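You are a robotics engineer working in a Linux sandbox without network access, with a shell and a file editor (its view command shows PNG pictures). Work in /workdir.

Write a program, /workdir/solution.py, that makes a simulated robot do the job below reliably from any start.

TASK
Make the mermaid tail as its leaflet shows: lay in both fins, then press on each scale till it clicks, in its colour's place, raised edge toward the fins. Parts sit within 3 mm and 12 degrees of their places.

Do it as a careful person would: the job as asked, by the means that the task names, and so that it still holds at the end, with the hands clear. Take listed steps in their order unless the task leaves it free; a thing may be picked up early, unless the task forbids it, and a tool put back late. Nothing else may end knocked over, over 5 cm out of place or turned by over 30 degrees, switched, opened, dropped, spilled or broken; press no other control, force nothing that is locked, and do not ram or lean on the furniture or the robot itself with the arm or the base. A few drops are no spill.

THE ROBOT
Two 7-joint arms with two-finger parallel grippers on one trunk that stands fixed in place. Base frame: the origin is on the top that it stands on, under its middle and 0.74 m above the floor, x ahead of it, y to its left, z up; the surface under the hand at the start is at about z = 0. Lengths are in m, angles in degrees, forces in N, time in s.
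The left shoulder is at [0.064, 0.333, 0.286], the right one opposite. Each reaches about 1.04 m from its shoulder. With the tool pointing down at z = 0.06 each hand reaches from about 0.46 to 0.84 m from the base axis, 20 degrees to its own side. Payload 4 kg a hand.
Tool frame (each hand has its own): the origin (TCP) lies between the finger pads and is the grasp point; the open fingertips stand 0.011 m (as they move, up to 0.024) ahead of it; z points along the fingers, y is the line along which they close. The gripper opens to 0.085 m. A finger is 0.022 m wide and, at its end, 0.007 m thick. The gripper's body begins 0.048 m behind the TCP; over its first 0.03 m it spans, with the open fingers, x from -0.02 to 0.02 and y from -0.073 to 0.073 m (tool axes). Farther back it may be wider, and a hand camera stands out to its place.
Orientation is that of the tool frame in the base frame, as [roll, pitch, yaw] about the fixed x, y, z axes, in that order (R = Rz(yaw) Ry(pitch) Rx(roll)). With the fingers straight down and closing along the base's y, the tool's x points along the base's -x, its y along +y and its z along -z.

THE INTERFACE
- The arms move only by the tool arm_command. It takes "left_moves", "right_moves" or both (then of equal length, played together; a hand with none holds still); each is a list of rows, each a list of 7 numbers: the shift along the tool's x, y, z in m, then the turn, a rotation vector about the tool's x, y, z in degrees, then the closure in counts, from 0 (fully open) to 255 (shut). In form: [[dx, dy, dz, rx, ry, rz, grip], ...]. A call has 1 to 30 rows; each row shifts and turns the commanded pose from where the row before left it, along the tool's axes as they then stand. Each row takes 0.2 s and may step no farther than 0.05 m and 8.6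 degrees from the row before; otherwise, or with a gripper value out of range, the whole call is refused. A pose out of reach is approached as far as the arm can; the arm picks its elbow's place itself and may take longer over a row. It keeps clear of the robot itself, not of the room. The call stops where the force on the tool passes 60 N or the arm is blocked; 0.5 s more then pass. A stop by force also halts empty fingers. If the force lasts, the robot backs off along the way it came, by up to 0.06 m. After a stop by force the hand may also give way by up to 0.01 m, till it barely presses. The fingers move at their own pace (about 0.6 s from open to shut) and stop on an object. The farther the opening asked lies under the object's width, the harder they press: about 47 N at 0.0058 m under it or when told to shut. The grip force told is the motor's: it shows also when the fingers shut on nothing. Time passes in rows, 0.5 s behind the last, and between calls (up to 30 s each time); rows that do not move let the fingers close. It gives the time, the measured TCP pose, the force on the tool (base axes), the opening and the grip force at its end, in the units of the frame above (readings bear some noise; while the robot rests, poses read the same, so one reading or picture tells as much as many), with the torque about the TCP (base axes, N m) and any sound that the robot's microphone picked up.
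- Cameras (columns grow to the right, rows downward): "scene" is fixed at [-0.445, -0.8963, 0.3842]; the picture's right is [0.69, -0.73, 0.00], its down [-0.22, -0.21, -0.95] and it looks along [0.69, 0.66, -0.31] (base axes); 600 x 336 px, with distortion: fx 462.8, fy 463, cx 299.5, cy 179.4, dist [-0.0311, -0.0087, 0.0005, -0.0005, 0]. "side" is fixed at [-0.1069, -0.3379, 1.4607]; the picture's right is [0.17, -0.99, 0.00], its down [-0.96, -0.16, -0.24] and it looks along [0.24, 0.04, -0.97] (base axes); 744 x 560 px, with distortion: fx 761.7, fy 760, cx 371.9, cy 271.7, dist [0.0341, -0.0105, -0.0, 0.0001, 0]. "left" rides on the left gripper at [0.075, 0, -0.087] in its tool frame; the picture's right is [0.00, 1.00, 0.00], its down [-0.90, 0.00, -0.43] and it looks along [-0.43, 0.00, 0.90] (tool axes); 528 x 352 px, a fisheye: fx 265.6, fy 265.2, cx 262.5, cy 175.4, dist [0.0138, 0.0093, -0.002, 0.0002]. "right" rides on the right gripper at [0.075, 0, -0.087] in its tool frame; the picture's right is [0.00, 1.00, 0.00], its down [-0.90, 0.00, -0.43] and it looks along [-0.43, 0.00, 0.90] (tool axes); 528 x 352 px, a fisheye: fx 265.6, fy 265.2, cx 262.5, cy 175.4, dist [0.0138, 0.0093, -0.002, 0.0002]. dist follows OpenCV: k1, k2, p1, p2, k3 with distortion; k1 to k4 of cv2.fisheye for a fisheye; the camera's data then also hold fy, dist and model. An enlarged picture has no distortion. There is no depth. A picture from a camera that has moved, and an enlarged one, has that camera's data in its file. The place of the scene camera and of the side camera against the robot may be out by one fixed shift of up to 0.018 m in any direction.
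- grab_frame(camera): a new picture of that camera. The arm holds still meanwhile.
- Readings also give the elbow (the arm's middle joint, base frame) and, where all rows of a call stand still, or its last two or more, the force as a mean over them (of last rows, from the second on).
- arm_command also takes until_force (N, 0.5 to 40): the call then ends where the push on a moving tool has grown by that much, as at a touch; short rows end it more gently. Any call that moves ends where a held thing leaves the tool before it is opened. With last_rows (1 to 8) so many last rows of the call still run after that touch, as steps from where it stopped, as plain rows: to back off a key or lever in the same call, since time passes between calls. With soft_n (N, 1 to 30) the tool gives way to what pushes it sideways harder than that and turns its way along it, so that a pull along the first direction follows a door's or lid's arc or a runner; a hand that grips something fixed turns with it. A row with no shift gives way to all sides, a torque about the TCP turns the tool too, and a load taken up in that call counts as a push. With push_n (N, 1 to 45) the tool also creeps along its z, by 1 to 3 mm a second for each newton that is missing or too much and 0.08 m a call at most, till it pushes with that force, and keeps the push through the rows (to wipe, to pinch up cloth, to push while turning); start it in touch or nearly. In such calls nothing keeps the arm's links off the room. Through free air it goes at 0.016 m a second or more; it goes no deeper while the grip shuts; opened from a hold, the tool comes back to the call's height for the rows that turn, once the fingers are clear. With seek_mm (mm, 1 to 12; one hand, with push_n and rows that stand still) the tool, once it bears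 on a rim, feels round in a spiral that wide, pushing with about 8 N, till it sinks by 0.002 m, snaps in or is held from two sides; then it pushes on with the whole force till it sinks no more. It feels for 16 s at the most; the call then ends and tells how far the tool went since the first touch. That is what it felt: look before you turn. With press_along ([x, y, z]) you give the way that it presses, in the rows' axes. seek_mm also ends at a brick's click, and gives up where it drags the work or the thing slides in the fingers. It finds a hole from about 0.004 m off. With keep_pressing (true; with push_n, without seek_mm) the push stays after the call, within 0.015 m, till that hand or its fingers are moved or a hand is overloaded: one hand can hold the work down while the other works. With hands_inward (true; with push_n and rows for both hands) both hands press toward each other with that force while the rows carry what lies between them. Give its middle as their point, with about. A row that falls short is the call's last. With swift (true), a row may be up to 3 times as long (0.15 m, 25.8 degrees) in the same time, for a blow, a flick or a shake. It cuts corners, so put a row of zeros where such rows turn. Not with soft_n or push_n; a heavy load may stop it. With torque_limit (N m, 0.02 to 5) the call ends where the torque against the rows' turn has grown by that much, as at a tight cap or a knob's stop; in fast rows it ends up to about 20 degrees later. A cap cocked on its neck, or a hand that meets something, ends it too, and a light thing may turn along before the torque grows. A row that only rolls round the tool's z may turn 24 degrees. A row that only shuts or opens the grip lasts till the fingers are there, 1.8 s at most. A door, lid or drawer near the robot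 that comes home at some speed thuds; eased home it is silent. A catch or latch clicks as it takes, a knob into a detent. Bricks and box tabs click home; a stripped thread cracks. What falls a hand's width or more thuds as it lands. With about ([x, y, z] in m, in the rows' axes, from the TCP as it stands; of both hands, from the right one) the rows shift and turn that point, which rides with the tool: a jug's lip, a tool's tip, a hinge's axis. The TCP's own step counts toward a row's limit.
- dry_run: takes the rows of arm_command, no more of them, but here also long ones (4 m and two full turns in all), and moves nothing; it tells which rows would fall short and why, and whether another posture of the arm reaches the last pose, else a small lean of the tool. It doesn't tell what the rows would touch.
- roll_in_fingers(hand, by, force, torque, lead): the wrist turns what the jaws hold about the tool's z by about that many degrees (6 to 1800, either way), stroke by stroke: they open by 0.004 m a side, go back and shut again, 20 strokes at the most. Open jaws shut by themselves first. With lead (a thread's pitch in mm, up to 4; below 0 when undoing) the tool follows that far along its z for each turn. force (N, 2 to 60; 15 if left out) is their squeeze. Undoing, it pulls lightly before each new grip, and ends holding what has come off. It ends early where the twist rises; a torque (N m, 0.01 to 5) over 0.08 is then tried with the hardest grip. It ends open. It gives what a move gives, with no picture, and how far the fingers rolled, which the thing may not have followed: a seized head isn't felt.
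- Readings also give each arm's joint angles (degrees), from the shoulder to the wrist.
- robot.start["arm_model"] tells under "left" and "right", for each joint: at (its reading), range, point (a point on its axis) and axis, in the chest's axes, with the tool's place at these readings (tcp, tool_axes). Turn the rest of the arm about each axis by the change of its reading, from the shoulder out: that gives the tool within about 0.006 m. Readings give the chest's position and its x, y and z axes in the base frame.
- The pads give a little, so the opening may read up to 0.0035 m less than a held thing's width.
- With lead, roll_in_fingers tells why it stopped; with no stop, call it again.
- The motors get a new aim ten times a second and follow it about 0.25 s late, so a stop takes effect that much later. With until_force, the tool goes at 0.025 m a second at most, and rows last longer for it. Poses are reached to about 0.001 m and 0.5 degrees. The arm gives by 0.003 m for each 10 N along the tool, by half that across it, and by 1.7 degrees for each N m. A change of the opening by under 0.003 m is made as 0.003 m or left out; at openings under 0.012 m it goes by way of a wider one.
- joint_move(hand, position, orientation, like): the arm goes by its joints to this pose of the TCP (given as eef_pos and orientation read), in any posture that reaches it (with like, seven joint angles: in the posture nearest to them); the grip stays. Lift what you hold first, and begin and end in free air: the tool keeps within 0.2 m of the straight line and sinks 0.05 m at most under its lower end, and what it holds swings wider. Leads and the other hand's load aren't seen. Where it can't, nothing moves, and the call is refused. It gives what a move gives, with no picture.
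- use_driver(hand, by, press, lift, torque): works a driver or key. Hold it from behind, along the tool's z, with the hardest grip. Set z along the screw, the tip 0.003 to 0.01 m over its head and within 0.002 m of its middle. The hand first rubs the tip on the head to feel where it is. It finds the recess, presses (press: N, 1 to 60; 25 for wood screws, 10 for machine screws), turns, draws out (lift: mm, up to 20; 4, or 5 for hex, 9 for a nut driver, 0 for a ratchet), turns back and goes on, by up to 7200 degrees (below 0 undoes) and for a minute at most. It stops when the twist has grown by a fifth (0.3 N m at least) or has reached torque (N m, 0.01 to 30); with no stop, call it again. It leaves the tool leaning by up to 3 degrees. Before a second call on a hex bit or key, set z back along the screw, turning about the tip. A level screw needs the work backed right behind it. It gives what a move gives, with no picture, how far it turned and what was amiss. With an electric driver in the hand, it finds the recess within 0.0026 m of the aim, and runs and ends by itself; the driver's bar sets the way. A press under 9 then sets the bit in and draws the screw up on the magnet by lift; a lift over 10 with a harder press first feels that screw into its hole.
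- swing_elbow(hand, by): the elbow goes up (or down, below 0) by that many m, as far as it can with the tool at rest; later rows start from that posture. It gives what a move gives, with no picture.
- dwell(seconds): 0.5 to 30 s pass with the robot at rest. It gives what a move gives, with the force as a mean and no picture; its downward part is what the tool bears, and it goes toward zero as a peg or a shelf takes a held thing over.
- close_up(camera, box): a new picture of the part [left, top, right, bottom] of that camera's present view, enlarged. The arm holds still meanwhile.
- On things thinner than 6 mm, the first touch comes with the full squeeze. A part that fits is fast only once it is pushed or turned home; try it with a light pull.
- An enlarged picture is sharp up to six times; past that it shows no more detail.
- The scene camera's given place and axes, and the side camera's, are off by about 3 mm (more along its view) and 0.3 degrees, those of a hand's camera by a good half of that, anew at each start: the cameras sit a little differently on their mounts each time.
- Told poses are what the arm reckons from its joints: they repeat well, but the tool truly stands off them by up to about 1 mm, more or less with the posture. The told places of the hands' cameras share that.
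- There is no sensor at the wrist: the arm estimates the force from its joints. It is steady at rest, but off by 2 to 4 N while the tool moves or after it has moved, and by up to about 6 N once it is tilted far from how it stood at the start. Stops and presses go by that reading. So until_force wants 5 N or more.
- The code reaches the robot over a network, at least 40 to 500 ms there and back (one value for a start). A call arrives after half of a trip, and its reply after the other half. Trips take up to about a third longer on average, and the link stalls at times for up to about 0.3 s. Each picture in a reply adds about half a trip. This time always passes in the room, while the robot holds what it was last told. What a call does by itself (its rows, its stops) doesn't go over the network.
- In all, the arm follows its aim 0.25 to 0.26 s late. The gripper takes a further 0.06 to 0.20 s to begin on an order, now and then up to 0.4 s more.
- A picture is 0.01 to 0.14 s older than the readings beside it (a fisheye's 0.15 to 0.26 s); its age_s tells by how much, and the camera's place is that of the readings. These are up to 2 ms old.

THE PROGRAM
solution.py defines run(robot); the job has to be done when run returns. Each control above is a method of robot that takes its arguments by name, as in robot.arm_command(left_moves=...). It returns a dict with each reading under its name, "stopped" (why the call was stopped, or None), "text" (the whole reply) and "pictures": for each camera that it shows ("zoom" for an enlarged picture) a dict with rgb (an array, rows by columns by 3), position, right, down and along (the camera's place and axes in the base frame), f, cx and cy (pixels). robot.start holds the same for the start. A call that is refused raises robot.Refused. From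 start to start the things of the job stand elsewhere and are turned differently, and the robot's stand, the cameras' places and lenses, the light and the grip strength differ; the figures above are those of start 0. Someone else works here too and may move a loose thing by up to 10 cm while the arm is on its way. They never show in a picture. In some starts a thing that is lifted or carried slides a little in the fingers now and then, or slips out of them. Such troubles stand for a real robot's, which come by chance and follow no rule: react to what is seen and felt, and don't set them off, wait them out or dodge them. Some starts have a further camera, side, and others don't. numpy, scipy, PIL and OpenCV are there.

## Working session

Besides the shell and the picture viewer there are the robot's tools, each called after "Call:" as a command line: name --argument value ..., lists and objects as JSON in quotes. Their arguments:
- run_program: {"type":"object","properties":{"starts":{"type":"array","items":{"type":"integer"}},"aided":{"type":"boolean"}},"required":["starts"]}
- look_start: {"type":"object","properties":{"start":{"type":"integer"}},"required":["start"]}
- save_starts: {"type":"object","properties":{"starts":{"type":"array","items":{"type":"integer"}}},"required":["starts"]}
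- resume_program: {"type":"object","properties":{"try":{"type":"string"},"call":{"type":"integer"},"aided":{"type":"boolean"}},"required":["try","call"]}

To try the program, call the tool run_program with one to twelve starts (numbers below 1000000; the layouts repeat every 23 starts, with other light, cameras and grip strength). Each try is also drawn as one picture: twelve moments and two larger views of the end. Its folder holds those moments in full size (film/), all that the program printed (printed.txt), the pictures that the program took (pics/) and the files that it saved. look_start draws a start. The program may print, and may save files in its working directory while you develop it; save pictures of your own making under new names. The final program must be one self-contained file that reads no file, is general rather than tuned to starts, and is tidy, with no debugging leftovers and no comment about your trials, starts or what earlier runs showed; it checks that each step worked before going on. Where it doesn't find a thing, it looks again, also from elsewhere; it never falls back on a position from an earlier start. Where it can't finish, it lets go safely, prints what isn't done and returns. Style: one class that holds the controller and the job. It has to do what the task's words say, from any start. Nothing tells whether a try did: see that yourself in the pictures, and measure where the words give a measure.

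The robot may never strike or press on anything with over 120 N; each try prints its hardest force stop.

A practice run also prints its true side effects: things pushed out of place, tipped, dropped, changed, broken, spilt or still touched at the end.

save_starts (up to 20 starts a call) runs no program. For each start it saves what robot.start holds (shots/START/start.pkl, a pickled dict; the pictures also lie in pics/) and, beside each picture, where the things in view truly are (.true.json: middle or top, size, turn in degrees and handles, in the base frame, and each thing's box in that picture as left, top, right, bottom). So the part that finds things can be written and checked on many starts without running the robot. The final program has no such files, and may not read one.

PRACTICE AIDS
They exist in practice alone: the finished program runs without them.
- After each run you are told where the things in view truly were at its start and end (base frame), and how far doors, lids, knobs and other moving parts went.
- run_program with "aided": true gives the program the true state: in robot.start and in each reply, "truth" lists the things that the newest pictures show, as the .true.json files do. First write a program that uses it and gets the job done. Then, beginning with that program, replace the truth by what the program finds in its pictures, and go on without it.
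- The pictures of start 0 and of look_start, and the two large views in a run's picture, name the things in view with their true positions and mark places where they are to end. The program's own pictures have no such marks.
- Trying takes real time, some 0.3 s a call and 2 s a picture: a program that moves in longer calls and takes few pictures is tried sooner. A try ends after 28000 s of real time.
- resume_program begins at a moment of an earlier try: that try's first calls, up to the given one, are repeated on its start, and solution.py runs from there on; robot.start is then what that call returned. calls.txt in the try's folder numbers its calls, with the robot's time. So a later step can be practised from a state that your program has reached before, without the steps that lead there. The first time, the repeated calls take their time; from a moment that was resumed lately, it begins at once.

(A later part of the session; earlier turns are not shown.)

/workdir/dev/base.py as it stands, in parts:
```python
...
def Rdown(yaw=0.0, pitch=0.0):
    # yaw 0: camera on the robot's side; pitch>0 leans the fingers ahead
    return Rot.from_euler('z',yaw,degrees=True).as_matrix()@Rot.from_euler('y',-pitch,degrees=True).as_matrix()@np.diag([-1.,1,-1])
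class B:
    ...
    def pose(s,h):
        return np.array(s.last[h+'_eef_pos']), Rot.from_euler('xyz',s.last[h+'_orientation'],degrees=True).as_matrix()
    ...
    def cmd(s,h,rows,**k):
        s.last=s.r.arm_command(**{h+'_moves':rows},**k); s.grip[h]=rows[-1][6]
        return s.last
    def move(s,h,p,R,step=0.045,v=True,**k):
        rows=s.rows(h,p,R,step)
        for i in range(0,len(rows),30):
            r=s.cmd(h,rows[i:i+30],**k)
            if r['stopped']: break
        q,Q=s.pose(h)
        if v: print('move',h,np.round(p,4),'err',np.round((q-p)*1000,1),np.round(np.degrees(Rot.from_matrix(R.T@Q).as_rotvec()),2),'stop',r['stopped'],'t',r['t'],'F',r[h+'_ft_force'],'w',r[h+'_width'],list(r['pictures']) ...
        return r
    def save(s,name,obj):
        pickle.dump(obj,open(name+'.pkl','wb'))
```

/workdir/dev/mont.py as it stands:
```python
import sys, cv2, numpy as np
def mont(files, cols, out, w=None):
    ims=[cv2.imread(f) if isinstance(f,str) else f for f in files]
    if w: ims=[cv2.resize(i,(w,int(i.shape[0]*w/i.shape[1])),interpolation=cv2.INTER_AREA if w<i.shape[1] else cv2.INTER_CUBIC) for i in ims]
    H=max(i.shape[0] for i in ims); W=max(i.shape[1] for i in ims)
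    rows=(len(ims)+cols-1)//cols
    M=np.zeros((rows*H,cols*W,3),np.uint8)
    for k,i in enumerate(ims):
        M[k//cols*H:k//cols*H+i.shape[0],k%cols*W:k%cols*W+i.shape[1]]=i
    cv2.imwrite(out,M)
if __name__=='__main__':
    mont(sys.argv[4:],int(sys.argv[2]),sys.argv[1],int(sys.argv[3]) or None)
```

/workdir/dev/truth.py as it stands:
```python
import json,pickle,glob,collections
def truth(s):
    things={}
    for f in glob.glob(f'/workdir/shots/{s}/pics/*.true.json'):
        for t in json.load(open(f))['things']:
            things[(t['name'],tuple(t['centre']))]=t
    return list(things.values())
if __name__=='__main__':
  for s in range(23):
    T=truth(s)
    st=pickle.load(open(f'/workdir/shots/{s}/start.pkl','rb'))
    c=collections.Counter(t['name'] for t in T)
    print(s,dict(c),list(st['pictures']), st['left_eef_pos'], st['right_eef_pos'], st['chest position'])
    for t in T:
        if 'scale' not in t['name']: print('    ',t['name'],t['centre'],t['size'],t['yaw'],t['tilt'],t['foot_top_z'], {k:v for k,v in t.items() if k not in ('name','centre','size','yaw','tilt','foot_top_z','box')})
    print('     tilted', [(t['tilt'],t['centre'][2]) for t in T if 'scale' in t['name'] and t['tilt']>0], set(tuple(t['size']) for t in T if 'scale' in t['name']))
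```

View /workdir/dev/m.png

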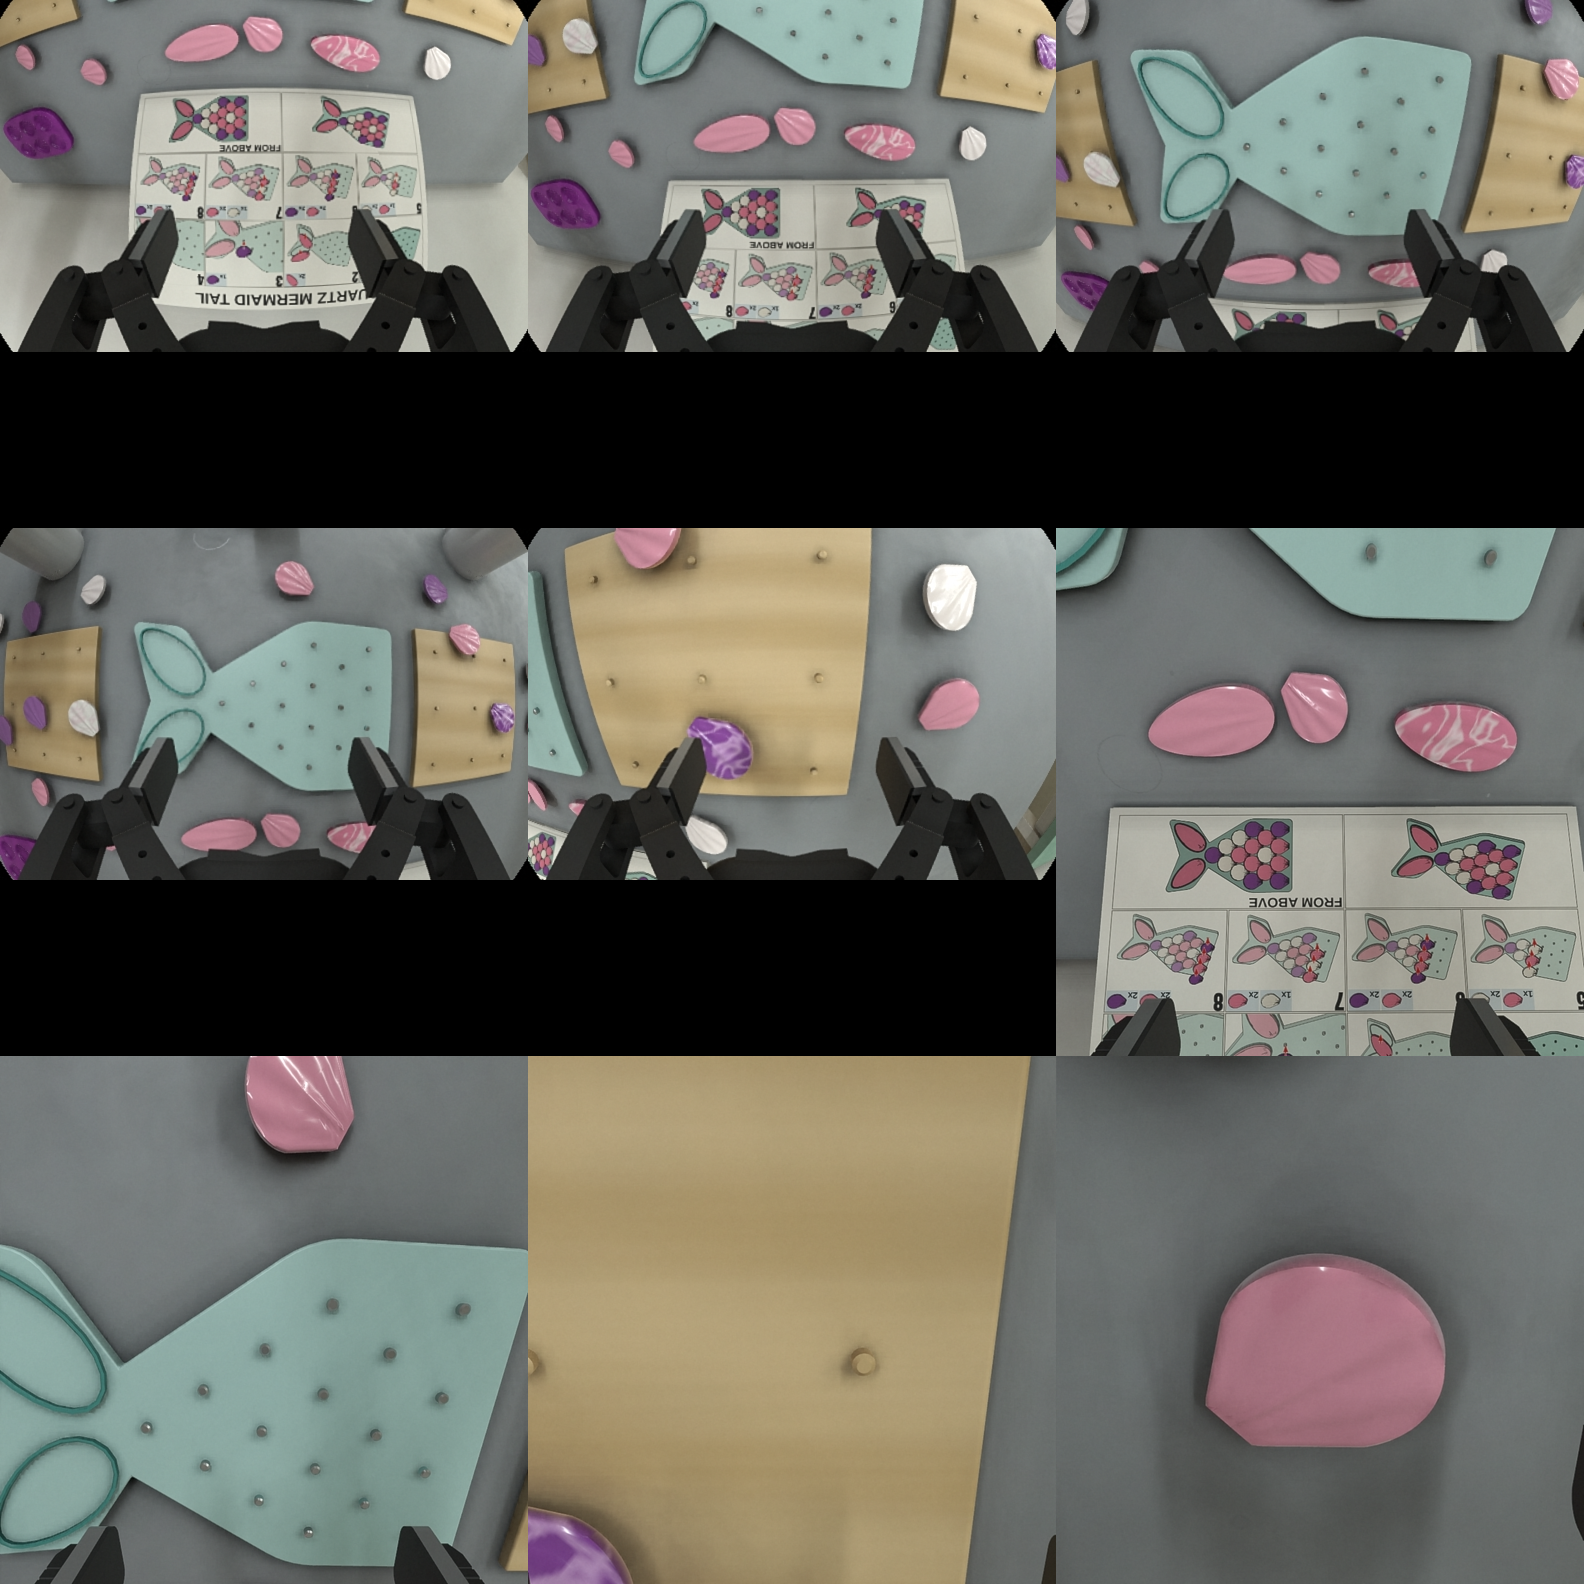

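View /workdir/runs/004_start3/pics/006_zoom.png

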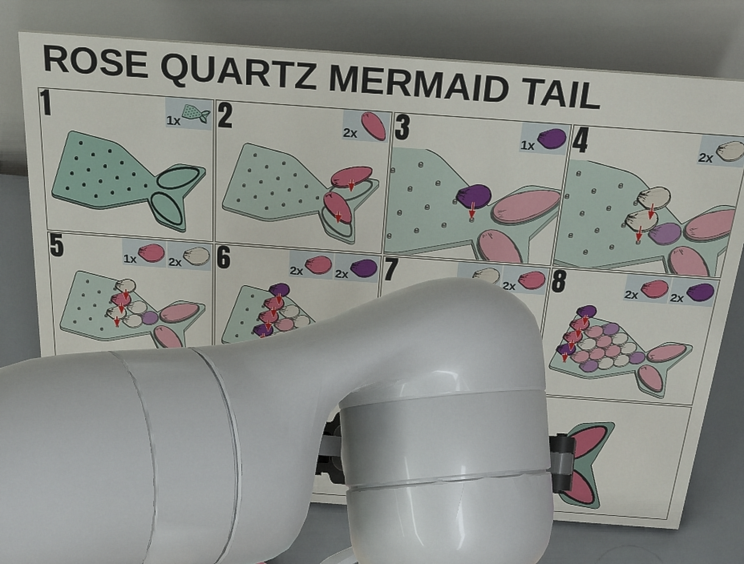

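View /workdir/runs/004_start3/film.png

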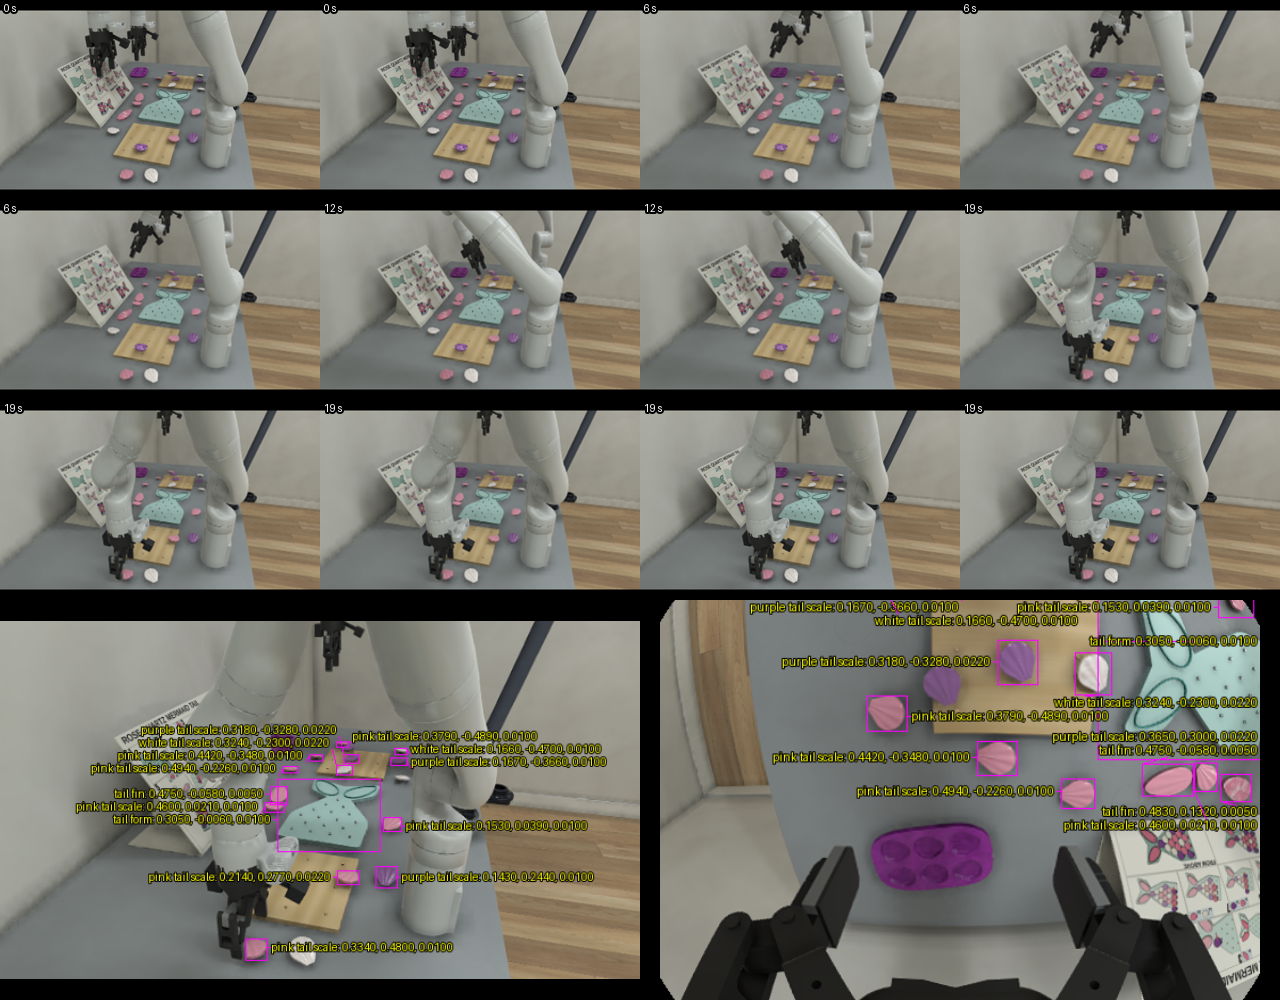

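```bash
cd /workdir && cat >> dev/base.py <<'EOF'
    def campose(s,h):
        p,R=s.pose(h)
        return p+R@np.array([0.075,0,-0.087]), R@np.array([[0,-0.903,-0.43],[1,0,0],[0,-0.43,0.903]])
    def zoom(s,h,pt,half,name=None):
        c,C=s.campose(h)
        v=C.T@(np.array(pt)-c); d=np.linalg.norm(v)
        th=np.arctan2(np.hypot(v[0],v[1]),v[2]); r=265.6*th*(1+0.0138*th*th)
        u=262.5+r*v[0]/max(1e-9,np.hypot(v[0],v[1])); w=175.4+r*v[1]/max(1e-9,np.hypot(v[0],v[1]))
        k=265.6*half/d
        z=s.r.close_up(camera=h,box=[float(max(0,u-k)),float(max(0,w-k)),float(min(528,u+k)),float(min(352,w+k))])
        if name: s.save(name,dict(pic=z['pictures']['zoom'],left=s.pose('left'),right=s.pose('right'),truth=z.get('truth')))
        return z['pictures']['zoom']
    def look_from(s,h,pt,campos,up=(0,0,1),tilt=0):
        # tool pose that puts the camera at campos, looking at pt; picture's down points to 'up'
        a=np.array(pt)-np.array(campos); a/=np.linalg.norm(a)
        d=np.array(up,float); d-=a*(a@d); d/=np.linalg.norm(d); r=np.cross(d,a)
        C=np.c_[r,d,a]@Rot.from_euler('x',tilt,degrees=True).as_matrix()
        R=C@np.array([[0,-0.903,-0.43],[1,0,0],[0,-0.43,0.903]]).T
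        R=Rot.from_matrix(R).as_matrix()
        return np.array(campos)-R@np.array([0.075,0,-0.087]),R
    def setgrip(s,h,g,n=1):
        return s.cmd(h,[[0,0,0,0,0,0,g]]*n)
EOF
cat > dev/e2.py <<'EOF'
def run(robot):
    b=B(robot)
    S=np.array([0.334,0.48,0.01]); yaw=133-180
    b.move('left',[0.334,0.48,0.10],Rdown(yaw))
    # views from around
    for i,a in enumerate([yaw,yaw+45,yaw+90,yaw-45]):
        b.move('left',[0.334,0.48,0.05],Rdown(a))
        b.zoom('left',S,0.04,f'a{i}')
    b.move('left',[0.334,0.48,0.10],Rdown(yaw,-20))
    b.zoom('left',S,0.04,f'a5')
    b.move('left',[0.334,0.48,0.06],Rdown(yaw))
    b.setgrip('left',70)
    b.move('left',[0.334,0.48,0.028],Rdown(yaw))
    r=robot.grab_frame(camera='left')
    print(b.setgrip('left',140)['text'])
    b.zoom('left',S,0.04,f'g0')
    b.move('left',[0.334,0.48,0.15],Rdown(yaw))
    b.zoom('left',b.pose('left')[0]+[0,0,-0.018],0.04,f'g1')
    r=robot.grab_frame(camera='left')
    print(r['truth'])
    b.move('right',[0.36,-0.30,0.30],Rdown(0))
    b.move('left',[0.36,0.12,0.25],Rdown(0))
    T=np.array([0.36,0.12,0.25-0.018])
    p,R=b.look_from('right',T,T+[0,-0.22,0.0])
    b.move('right',p,R)
    b.zoom('right',T,0.04,'s0')
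    for i,a in enumerate([-45,-90,-135,45,90]):
        b.move('left',[0.36,0.12,0.25],Rdown(a))
        b.zoom('right',T,0.04,f's{i+1}')
    b.move('left',[0.36,0.12,0.25],Rdown(0))
    R=Rot.from_euler('x',-70,degrees=True).as_matrix()@Rdown(0)
    b.move('left',[0.36,0.12,0.25],R)
    b.zoom('right',np.array([0.36,0.12,0.25])+R[:,2]*0.018,0.04,f'u0')
    R=Rot.from_euler('x',-35,degrees=True).as_matrix()@Rdown(-45)
    b.move('left',[0.36,0.12,0.25],R)
    b.zoom('right',np.array([0.36,0.12,0.25])+R[:,2]*0.018,0.04,f'u1')
EOF
cat dev/base.py dev/e2.py > solution.py
```

```text
(no output)
```

Call:
run_program --starts '[3]' --aided true

```text
start 3: the program ran to its end; ended at 56 s after 39 calls; force stops 0; side effects: tail scale is still touched; picture: runs/005_start3/film.png
truly, at the start (base frame, m): tail form middle [0.305, -0.006, 0.01], turned -92.0 degrees; tail fin middle [0.483, 0.132, 0.005], turned -103.0 degrees; tail fin middle [0.475, -0.058, 0.005], turned -78.0 degrees; purple tail scale middle [0.323, 0.357, 0.022], turned 55.0 degrees; pink tail scale middle [0.442, -0.348, 0.01], turned 85.0 degrees; pink tail scale middle [0.153, 0.039, 0.01], turned -121.0 degrees; purple tail scale middle [0.143, 0.244, 0.01], turned -90.0 degrees; pink tail scale middle [0.494, -0.226, 0.01], turned 97.0 degrees; white tail scale middle [0.324, -0.23, 0.022], turned -141.0 degrees; pink tail scale middle [0.379, -0.489, 0.01], turned 66.0 degrees; purple tail scale middle [0.167, -0.366, 0.01], turned -169.0 degrees; pink tail scale middle [0.214, 0.277, 0.022], turned 70.0 degrees; pink tail scale middle [0.334, 0.48, 0.01], turned 133.0 degrees; purple tail scale middle [0.318, -0.328, 0.022], turned -150.0 degrees; white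 tail scale middle [0.166, -0.47, 0.01], turned 69.0 degrees; pink tail scale middle [0.46, 0.021, 0.01], turned 54.0 degrees
truly, at the end (base frame, m): tail form middle [0.305, -0.006, 0.01], turned -92.0 degrees; tail fin middle [0.483, 0.132, 0.005], turned -103.0 degrees; tail fin middle [0.475, -0.058, 0.005], turned -78.0 degrees; purple tail scale middle [0.323, 0.357, 0.022], turned 55.0 degrees; pink tail scale middle [0.442, -0.348, 0.01], turned 85.0 degrees; pink tail scale middle [0.153, 0.039, 0.01], turned -121.0 degrees; purple tail scale middle [0.143, 0.244, 0.01], turned -90.0 degrees; pink tail scale middle [0.494, -0.226, 0.01], turned 97.0 degrees; white tail scale middle [0.324, -0.23, 0.022], turned -141.0 degrees; pink tail scale middle [0.379, -0.489, 0.01], turned 66.0 degrees; purple tail scale middle [0.167, -0.366, 0.01], turned -169.0 degrees; pink tail scale middle [0.214, 0.277, 0.022], turned 70.0 degrees; pink tail scale middle [0.359, 0.11, 0.235], turned 140.0 degrees; purple tail scale middle [0.318, -0.328, 0.022], turned -150.0 degrees; white tail scale middle [0.166, -0.47, 0.01], turned 69.0 degrees; pink tail scale middle [0.46, 0.021, 0.01], turned 54.0 degrees
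4, 0.019], 'yaw': 97.0, 'tilt': 0, 'foot_top_z': [0.0, 0.019]}, {'name': 'white tail scale', 'centre': [0.324, -0.23, 0.022], 'size': [0.049, 0.044, 0.019], 'yaw': -141.0, 'tilt': 0, 'foot_top_z': [0.012, 0.031]}, {'name': 'pink tail scale', 'centre': [0.379, -0.489, 0.01], 'size': [0.049, 0.044, 0.019], 'yaw': 66.0, 'tilt': 0, 'foot_top_z': [0.0, 0.019]}, {'name': 'purple tail scale', 'centre': [0.167, -0.366, 0.01], 'size': [0.049, 0.044, 0.019], 'yaw': -169.0, 'tilt': 0, 'foot_top_z': [0.0, 0.019]}, {'name': 'pink tail scale', 'centre': [0.214, 0.277, 0.022], 'size': [0.049, 0.044, 0.019], 'yaw': 70.0, 'tilt': 0, 'foot_top_z': [0.012, 0.031]}, {'name': 'pink tail scale', 'centre': [0.333, 0.481, 0.132], 'size': [0.049, 0.044, 0.019], 'yaw': 133.0, 'tilt': 0, 'foot_top_z': [0.122, 0.142]}, {'name': 'purple tail scale', 'centre': [0.318, -0.328, 0.022], 'size': [0.049, 0.044, 0.019], 'yaw': -150.0, 'tilt': 0, 'foot_top_z': [0.012, 0.031]}, {'name': 'white tail scale', 'centre': [0.166, -0.47, 0.01], 'size': [0.049, 0.044, 0.019], 'yaw': 69.0, 'tilt': 0, 'foot_top_z': [0.0, 0.019]}, {'name': 'pink tail scale', 'centre': [0.46, 0.021, 0.01], 'size': [0.049, 0.044, 0.019], 'yaw': 54.0, 'tilt': 0, 'foot_top_z': [0.0, 0.019]}]
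move right [ 0.36 -0.3   0.3 ] err [-1.   0.1 -0.5] [-0.1 -0.2  0.2] stop None t 23.2 F [0.4, -0.7, 1.1] w 0.0852 []
move left [0.36 0.12 0.25] err [-0.8  1.  -0.7] [ 0.2  0.1 -0. ] stop None t 26.4 F [0.7, 0.5, 0.5] w 0.0432 []
move right [0.36   0.0108 0.2623] err [0.  0.2 0.5] [0.18 0.14 0.09] stop None t 34.1 F [-0.7, -0.2, 0.1] w 0.0852 []
move left [0.36 0.12 0.25] err [ 0.4 -0.5  0.2] [-0.1  0.1  0.3] stop None t 37.0 F [0.7, 1.4, -1.1] w 0.0432 []
move left [0.36 0.12 0.25] err [0.1 0.2 1. ] [-0.1  0.2 -0.2] stop None t 39.1 F [0.8, 0.4, -0.7] w 0.0432 []
move left [0.36 0.12 0.25] err [-1.1  0.3 -0.3] [  0.03   0.1  -28.9 ] stop None t 40.6 F [1.6, -1.0, -1.1] w 0.0432 []
move left [0.36 0.12 0.25] err [ 0.6 -0.9 -0.1] [0.5 0.3 0.3] stop None t 45.3 F [1.0, 1.0, -0.1] w 0.0432 []
move left [0.36 0.12 0.25] err [-0.2  1.   0. ] [-0.1 -0.3 -0.2] stop None t 47.4 F [2.3, 1.5, -0.8] w 0.0432 []
move left [0.36 0.12 0.25] err [ 0.  -0.6  0.1] [-0.  -0.1 -0.1] stop None t 50.7 F [2.7, 0.5, -1.3] w 0.0432 []
move left [0.36 0.12 0.25] err [-0.1  0.3  0.5] [ 0.    0.07 -0.19] stop None t 53.3 F [3.1, 0.8, -0.4] w 0.0432 []
move left [0.36 0.12 0.25] err [-0.2 -0.7 -0.3] [-0.09  0.09  0.34] stop None t 55.8 F [1.4, 1.0, 0.5] w 0.0432 []
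```

```bash
cd /workdir && cat > dev/pk.py <<'EOF'
import sys,pickle,cv2
sys.path.insert(0,'/workdir/dev')
from mont import mont
run=sys.argv[1]; cols=int(sys.argv[2]); w=int(sys.argv[3]) or None
ims=[]
for n in sys.argv[4:]:
    d=pickle.load(open(f'{run}/{n}.pkl','rb'))
    im=d['pic']['rgb'][:,:,::-1].copy()
    cv2.putText(im,n,(5,20),0,0.6,(0,255,255),1)
    ims.append(im)
mont(ims,cols,'/workdir/dev/m.png',w)
EOF
python3 dev/pk.py runs/005_start3 4 400 a0 a1 a2 a3 a5 g0 g1 s0 s1 s2 s3 s4 s5 u0 u1; head -c 3500 runs/005_start3/printed.txt
```

```text
move left [0.334 0.48  0.1  ] err [-0.4  0.5 -0.7] [-0.  -0.2 -0.2] stop None t 2.4 F [1.5, 0.2, 0.5] w 0.0852 []
move left [0.334 0.48  0.05 ] err [ 0.  -0.7  0. ] [-0.  -0.   0.3] stop None t 3.6 F [0.0, 0.5, -0.5] w 0.0852 []
move left [0.334 0.48  0.05 ] err [-0.2  0.8  0.6] [-0.4  0.1 -0.2] stop None t 5.7 F [1.7, 0.1, -1.2] w 0.0852 []
move left [0.334 0.48  0.05 ] err [ 0.3 -0.3 -0.6] [ 0.1  0.2 -0.3] stop None t 7.8 F [1.0, 0.7, -1.1] w 0.0852 []
move left [0.334 0.48  0.05 ] err [-0.6 -2.7 -0.2] [ -0.07   0.13 -35.8 ] stop None t 12.0 F [0.3, 1.5, -0.5] w 0.0852 []
move left [0.334 0.48  0.1  ] err [-0.2  1.   0.3] [-0.27 -0.    0.19] stop None t 13.5 F [1.2, 0.6, 0.1] w 0.0852 []
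move left [0.334 0.48  0.06 ] err [ 0.1 -0.3  0.1] [ 0.1  0.2 -0. ] stop None t 15.0 F [0.4, 0.1, -0.8] w 0.0852 []
move left [0.334 0.48  0.028] err [ 0.3 -1.  -0.3] [ 0.4 -0.2 -0.1] stop None t 16.9 F [1.4, 0.4, 0.2] w 0.0624 []
t: 18.7
left_eef_pos: [0.334, 0.4789, 0.0279]
left_orientation: [-179.7, 0.2, 133.1]
left_ft_force: [1.5, 0.6, 0.5]
left_mean force: [1.48, 0.57, 0.48]
left_ft_torque: [-0.08, 0.21, 0.1]
left_width: 0.0432
left_finger_force: 22.8
left_joint angles: [-74.9, 88.2, -97.6, 129.9, 83.5, 94.4, 171.5]
left_elbow: [0.1581, 0.739, 0.3051]
right_eef_pos: [0.457, -0.0529, 0.2432]
right_orientation: [-180.0, 0.1, 179.9]
right_ft_force: [0.7, -0.2, 0.2]
right_mean force: [0.68, -0.2, 0.17]
right_ft_torque: [0.1, 0.04, -0.1]
right_width: 0.0852
right_finger_force: 0.0
right_joint angles: [21.3, 28.5, -21.4, 83.0, 10.7, 70.4, 135.9]
right_elbow: [0.2471, -0.2628, 0.657]
left joints allow a turn about the tool's z of: [0.0, -360.0]
chest position: [0.0001, -0.0, 0.2858]
chest axes: [[1.0, 0.0, 0.0], [0.0, 1.0, 0.0], [0.0, 0.0, 1.0]]
move left [0.334 0.48  0.15 ] err [-0.4  0.   0.6] [-0.2  0.1 -0.1] stop None t 20.4 F [0.5, 1.4, -1.2] w 0.0432 []
[{'name': 'tail form', 'centre': [0.305, -0.006, 0.01], 'size': [0.326, 0.202, 0.02], 'yaw': -92.0, 'tilt': 0, 'foot_top_z': [0.0, 0.02]}, {'name': 'tail fin', 'centre': [0.483, 0.132, 0.005], 'size': [0.1, 0.047, 0.011], 'yaw': -103.0, 'tilt': 0, 'foot_top_z': [0.0, 0.011]}, {'name': 'tail fin', 'centre': [0.475, -0.058, 0.005], 'size': [0.1, 0.047, 0.011], 'yaw': -78.0, 'tilt': 0, 'foot_top_z': [0.0, 0.011]}, {'name': 'purple tail scale', 'centre': [0.323, 0.357, 0.022], 'size': [0.049, 0.044, 0.019], 'yaw': 55.0, 'tilt': 0, 'foot_top_z': [0.012, 0.031]}, {'name': 'pink tail scale', 'centre': [0.442, -0.348, 0.01],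 'size': [0.049, 0.044, 0.019], 'yaw': 85.0, 'tilt': 0, 'foot_top_z': [0.0, 0.019]}, {'name': 'pink tail scale', 'centre': [0.153, 0.039, 0.01], 'size': [0.049, 0.044, 0.019], 'yaw': -121.0, 'tilt': 0, 'foot_top_z': [0.0, 0.019]}, {'name': 'purple tail scale', 'centre': [0.143, 0.244, 0.01], 'size': [0.049, 0.044, 0.019], 'yaw': -90.0, 'tilt': 0, 'foot_top_z': [0.0, 0.019]}, {'name': 'pink tail scale', 'centre': [0.494, -0.226, 0.01], 'size': [0.049, 0.044, 0.019], 'yaw': 97.0, 'tilt': 0, 'foot_top_z': [0.0, 0.019]}, {'name': 'white tail scale', 'centre': [0.324, -0.23, 0.022], 'size': [0.049, 0.044, 0.019], 'yaw': -141.0, 'tilt': 0, 'foot_top_z': [0.012, 0.031]}, {'name': 'pink tail scale', 'centre': [0.379, -0.489, 0.01], 'size': [0.049, 0.044, 0.019], 'yaw': 66.0, 'tilt': 0, 'foot_top_z': [0.0, 0.019]}, {'name': 'purple tail scale', 'centre': [0.167, -0.366, 0.01], 'size': [0.049, 0.044, 0.019], 'yaw': -169.0, 'tilt': 0, 'foot_top_z': [0.0, 0.019]}, {'name': 'pink tail scale', 'centr
```

View /workdir/dev/m.png

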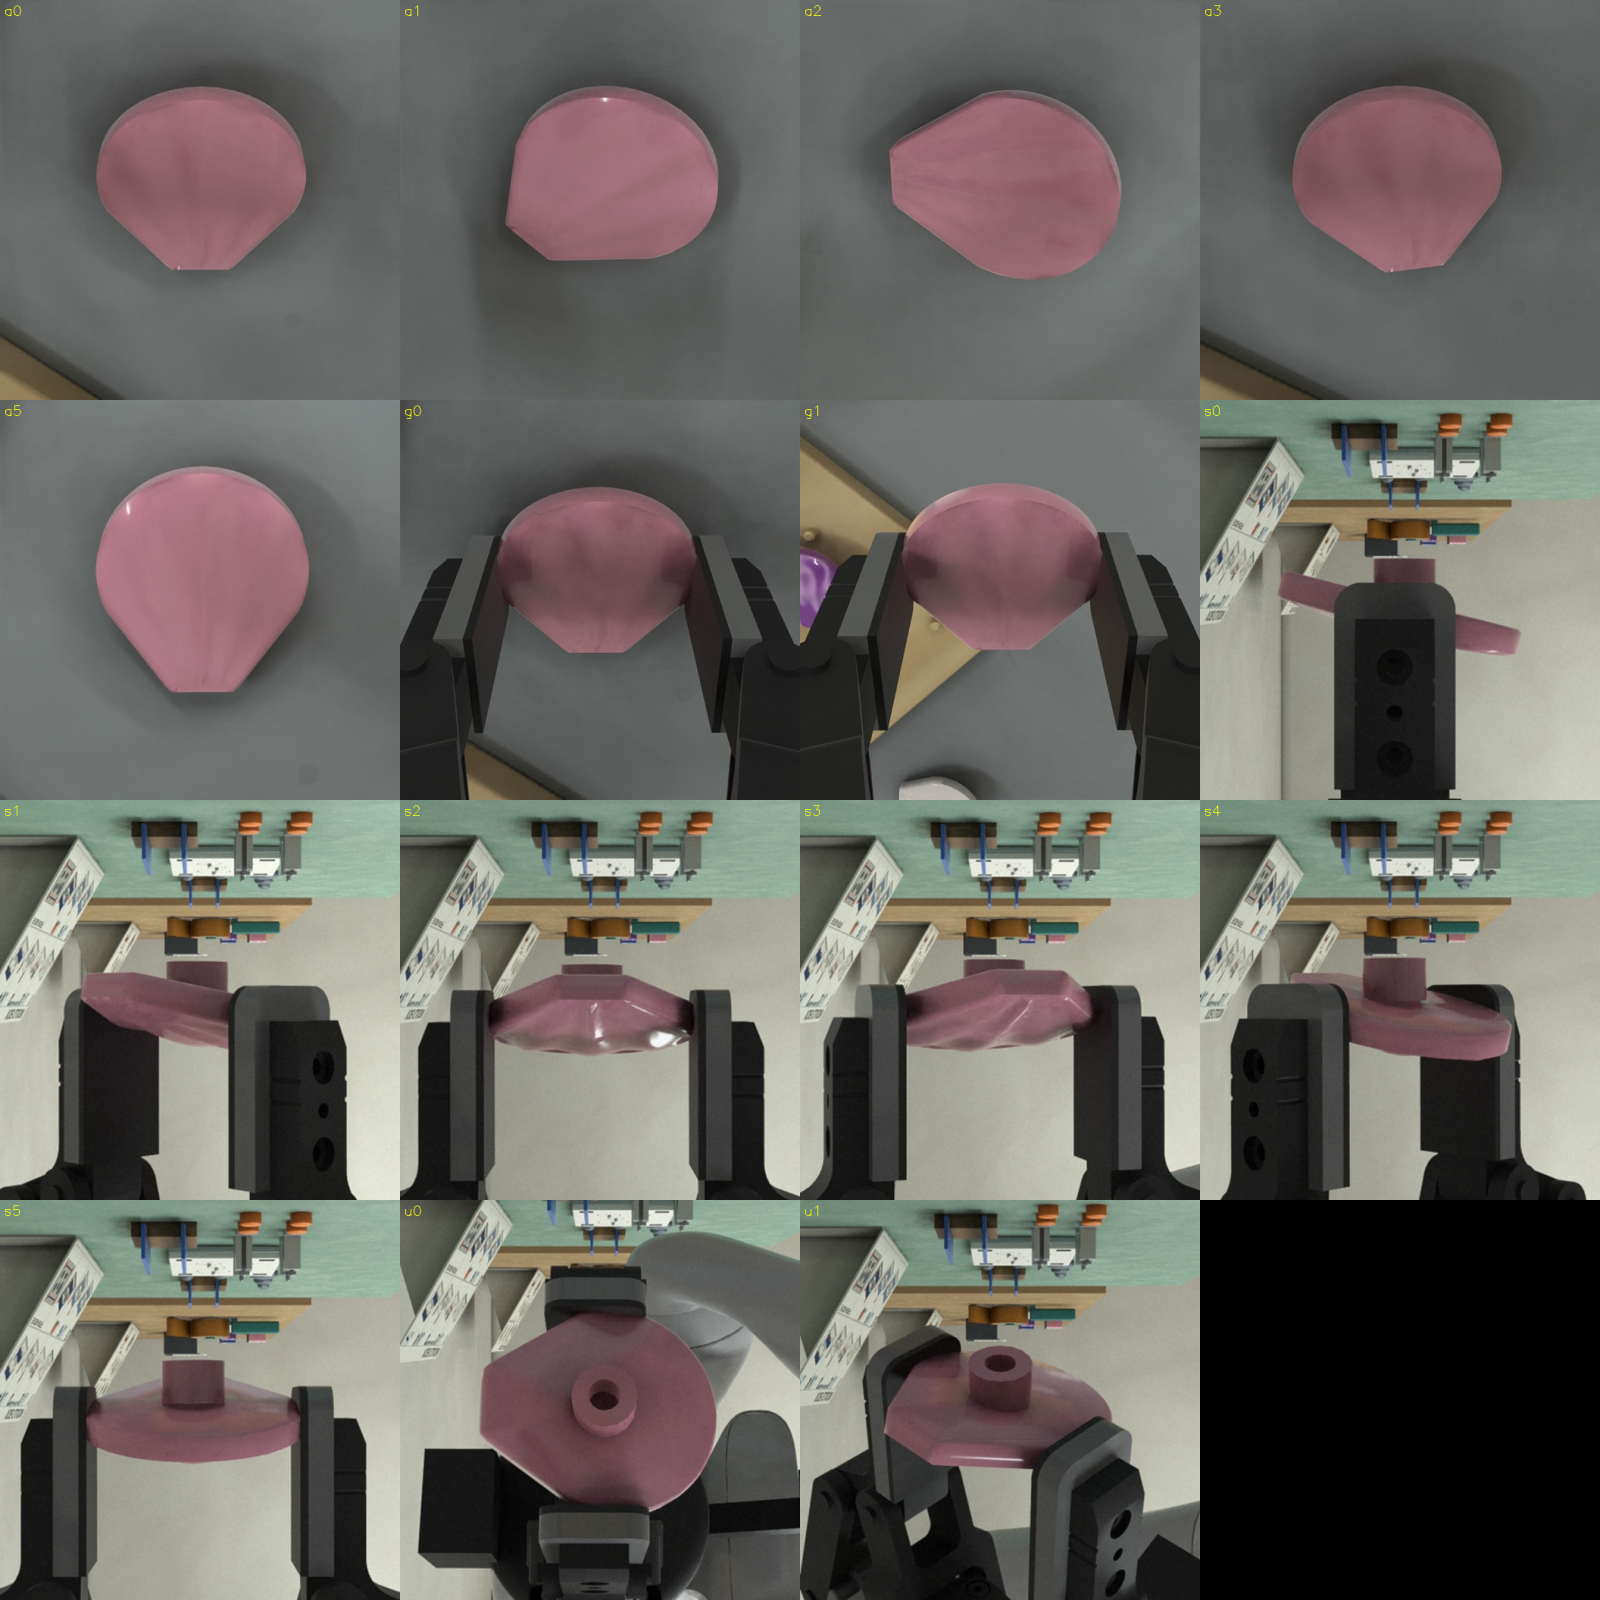

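```bash
cd /workdir && cat > dev/cam.py <<'EOF'
import numpy as np, cv2
class Cam:
    def __init__(s,pic):
        s.rgb=pic['rgb']; s.c=np.array(pic['position'],float)
        C=np.c_[pic['right'],pic['down'],pic['along']].astype(float)
        u,_,vt=np.linalg.svd(C); s.C=u@vt
        s.f=pic['f']; s.fy=pic.get('fy',pic['f']); s.cx=pic['cx']; s.cy=pic['cy']
        s.model=pic.get('model'); s.dist=np.array(pic.get('dist',[]),float)
    def proj(s,P):
        v=(np.asarray(P,float)-s.c)@s.C
        if s.model=='fisheye':
            r=np.hypot(v[...,0],v[...,1])+1e-12; th=np.arctan2(r,v[...,2]); t2=th*th; k=s.dist
            d=th*(1+t2*(k[0]+t2*(k[1]+t2*(k[2]+t2*k[3]))))/r
            x,y=v[...,0]*d,v[...,1]*d
        else:
            x,y=v[...,0]/v[...,2],v[...,1]/v[...,2]
            if s.model=='radial':
                k1,k2,p1,p2,k3=s.dist; r2=x*x+y*y; g=1+r2*(k1+r2*(k2+r2*k3))
                x,y=x*g+2*p1*x*y+p2*(r2+2*x*x), y*g+p1*(r2+2*y*y)+2*p2*x*y
        return np.stack([s.cx+s.f*x,s.cy+s.fy*y],-1)
    def ray(s,uv):
        uv=np.asarray(uv,float); x=(uv[...,0]-s.cx)/s.f; y=(uv[...,1]-s.cy)/s.fy
        if s.model=='fisheye':
            d=np.hypot(x,y)+1e-12; th=d.copy(); k=s.dist
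            for _ in range(8):
                t2=th*th; th=d/(1+t2*(k[0]+t2*(k[1]+t2*(k[2]+t2*k[3]))))
            v=np.stack([x/d*np.sin(th),y/d*np.sin(th),np.cos(th)],-1)
        else:
            v=np.stack([x,y,np.ones_like(x)],-1); v/=np.linalg.norm(v,axis=-1,keepdims=True)
        return v@s.C.T
    def onz(s,uv,z):
        r=s.ray(uv); return s.c+r*((z-s.c[2])/r[...,2])[...,None]
    def warp(s,P):
        uv=s.proj(P).astype(np.float32)
        return cv2.remap(s.rgb,uv[...,0],uv[...,1],cv2.INTER_CUBIC)
EOF
cat > dev/t1.py <<'EOF'
import sys; sys.path.insert(0,'dev')
from cam import *; from truth import truth; from mont import mont; import pickle
ims=[]
for s in range(23):
    st=pickle.load(open(f'shots/{s}/start.pkl','rb'))
    T=truth(s); f=T[0]['centre']
    X,Y=np.meshgrid(np.linspace(0.72,0.48,160),np.linspace(0.3,-0.3,400),indexing='ij')
    Z=np.maximum(0,(X-0.54)*1.0)
    P=np.stack([X,Y+f[1],Z],-1)
    im=Cam(st['pictures']['left']).warp(P)[:,:,::-1].copy()
    cv2.putText(im,str(s),(5,20),0,0.6,(0,255,255),1)
    ims.append(im)
mont(ims,4,'dev/m.png')
import matplotlib
EOF
python3 dev/t1.py; python3 - <<'EOF'
import sys; sys.path.insert(0,'/workdir/dev')
from truth import truth; import numpy as np
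for s in range(23):
    out=[]
    for t in truth(s)[1:]:
        c=np.array(t['centre'][:2]); dl=np.linalg.norm(c-[0.06,0.33]); dr=np.linalg.norm(c-[0.06,-0.33])
        if not (0.25<dl<0.70 or 0.25<dr<0.70) or np.hypot(*c)<0.15: out.append((t['centre'][:2],round(float(dl),3),round(float(dr),3),t['tilt']))
    C=np.array([t['centre'] for t in truth(s)])
    print(s,C[:,:2].min(0),C[:,:2].max(0),out)
EOF
```

```text
0 [ 0.132 -0.693] [0.533 0.167] [([0.132, -0.408], 0.742, 0.106, 0), ([0.133, 0.053], 0.286, 0.39, 0), ([0.189, -0.535], 0.875, 0.242, 4)]
1 [ 0.091 -0.726] [0.441 0.159] [([0.091, 0.006], 0.325, 0.337, 0)]
2 [ 0.152 -0.574] [0.498 0.377] [([0.152, -0.428], 0.764, 0.134, 0)]
3 [ 0.143 -0.489] [0.494 0.48 ] [([0.167, -0.366], 0.704, 0.113, 0), ([0.166, -0.47], 0.807, 0.176, 0)]
4 [ 0.143 -0.376] [0.499 0.54 ] [([0.291, -0.376], 0.743, 0.236, 0), ([0.143, 0.461], 0.155, 0.795, 0), ([0.186, 0.375], 0.134, 0.716, 9), ([0.175, -0.367], 0.706, 0.121, 0)]
5 [ 0.136 -0.7  ] [0.477 0.276] [([0.243, -0.475], 0.826, 0.233, 0)]
6 [ 0.141 -0.297] [0.585 0.625] []
7 [ 0.161 -0.474] [0.49  0.393] [([0.193, -0.436], 0.777, 0.17, 3)]
8 [ 0.145 -0.465] [0.486 0.367] [([0.215, -0.465], 0.81, 0.206, 0)]
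9 [ 0.157 -0.49 ] [0.483 0.446] [([0.187, -0.411], 0.752, 0.151, 15), ([0.206, 0.389], 0.157, 0.734, 0)]
10 [ 0.149 -0.5  ] [0.506 0.439] [([0.185, -0.399], 0.74, 0.143, 38)]
11 [ 0.129 -0.685] [0.533 0.272] [([0.139, -0.401], 0.735, 0.106, 0)]
12 [ 0.139 -0.684] [0.508 0.259] [([0.213, -0.485], 0.829, 0.218, 0)]
13 [ 0.134 -0.466] [0.582 0.482] [([0.27, -0.387], 0.747, 0.218, 0), ([0.231, 0.482], 0.229, 0.83, 0)]
14 [ 0.133 -0.386] [0.48  0.586] [([0.297, -0.386], 0.754, 0.244, 0)]
15 [ 0.133 -0.584] [0.558 0.332] [([0.133, 0.034], 0.305, 0.371, 0), ([0.157, -0.459], 0.795, 0.161, 0), ([0.274, -0.341], 0.704, 0.214, 0)]
16 [ 0.153 -0.469] [0.483 0.375] [([0.158, -0.388], 0.725, 0.114, 0), ([0.179, -0.469], 0.808, 0.183, 0)]
17 [ 0.129 -0.387] [0.476 0.567] [([0.291, -0.387], 0.753, 0.238, 0), ([0.129, 0.423], 0.116, 0.756, 0)]
18 [ 0.139 -0.378] [0.472 0.568] [([0.188, -0.378], 0.719, 0.137, 0), ([0.161, 0.433], 0.144, 0.77, 0), ([0.294, -0.369], 0.737, 0.237, 0)]
19 [ 0.156 -0.386] [0.542 0.573] [([0.156, 0.545], 0.235, 0.88, 0), ([0.179, -0.386], 0.726, 0.132, 0)]
20 [ 0.132 -0.552] [0.49  0.372] [([0.251, 0.355], 0.193, 0.711, 0), ([0.235, -0.463], 0.812, 0.22, 0), ([0.132, -0.509], 0.842, 0.193, 0)]
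21 [ 0.142 -0.571] [0.473 0.314] [([0.143, -0.412], 0.747, 0.117, 0)]
22 [ 0.138 -0.59 ] [0.509 0.265] [([0.138, -0.531], 0.865, 0.216, 0), ([0.266, -0.425], 0.783, 0.227, 0), ([0.138, -0.454], 0.788, 0.146, 0)]Traceback (most recent call last):
  File "/workdir/dev/t1.py", line 14, in <module>
    import matplotlib
ModuleNotFoundError: No module named 'matplotlib'
```

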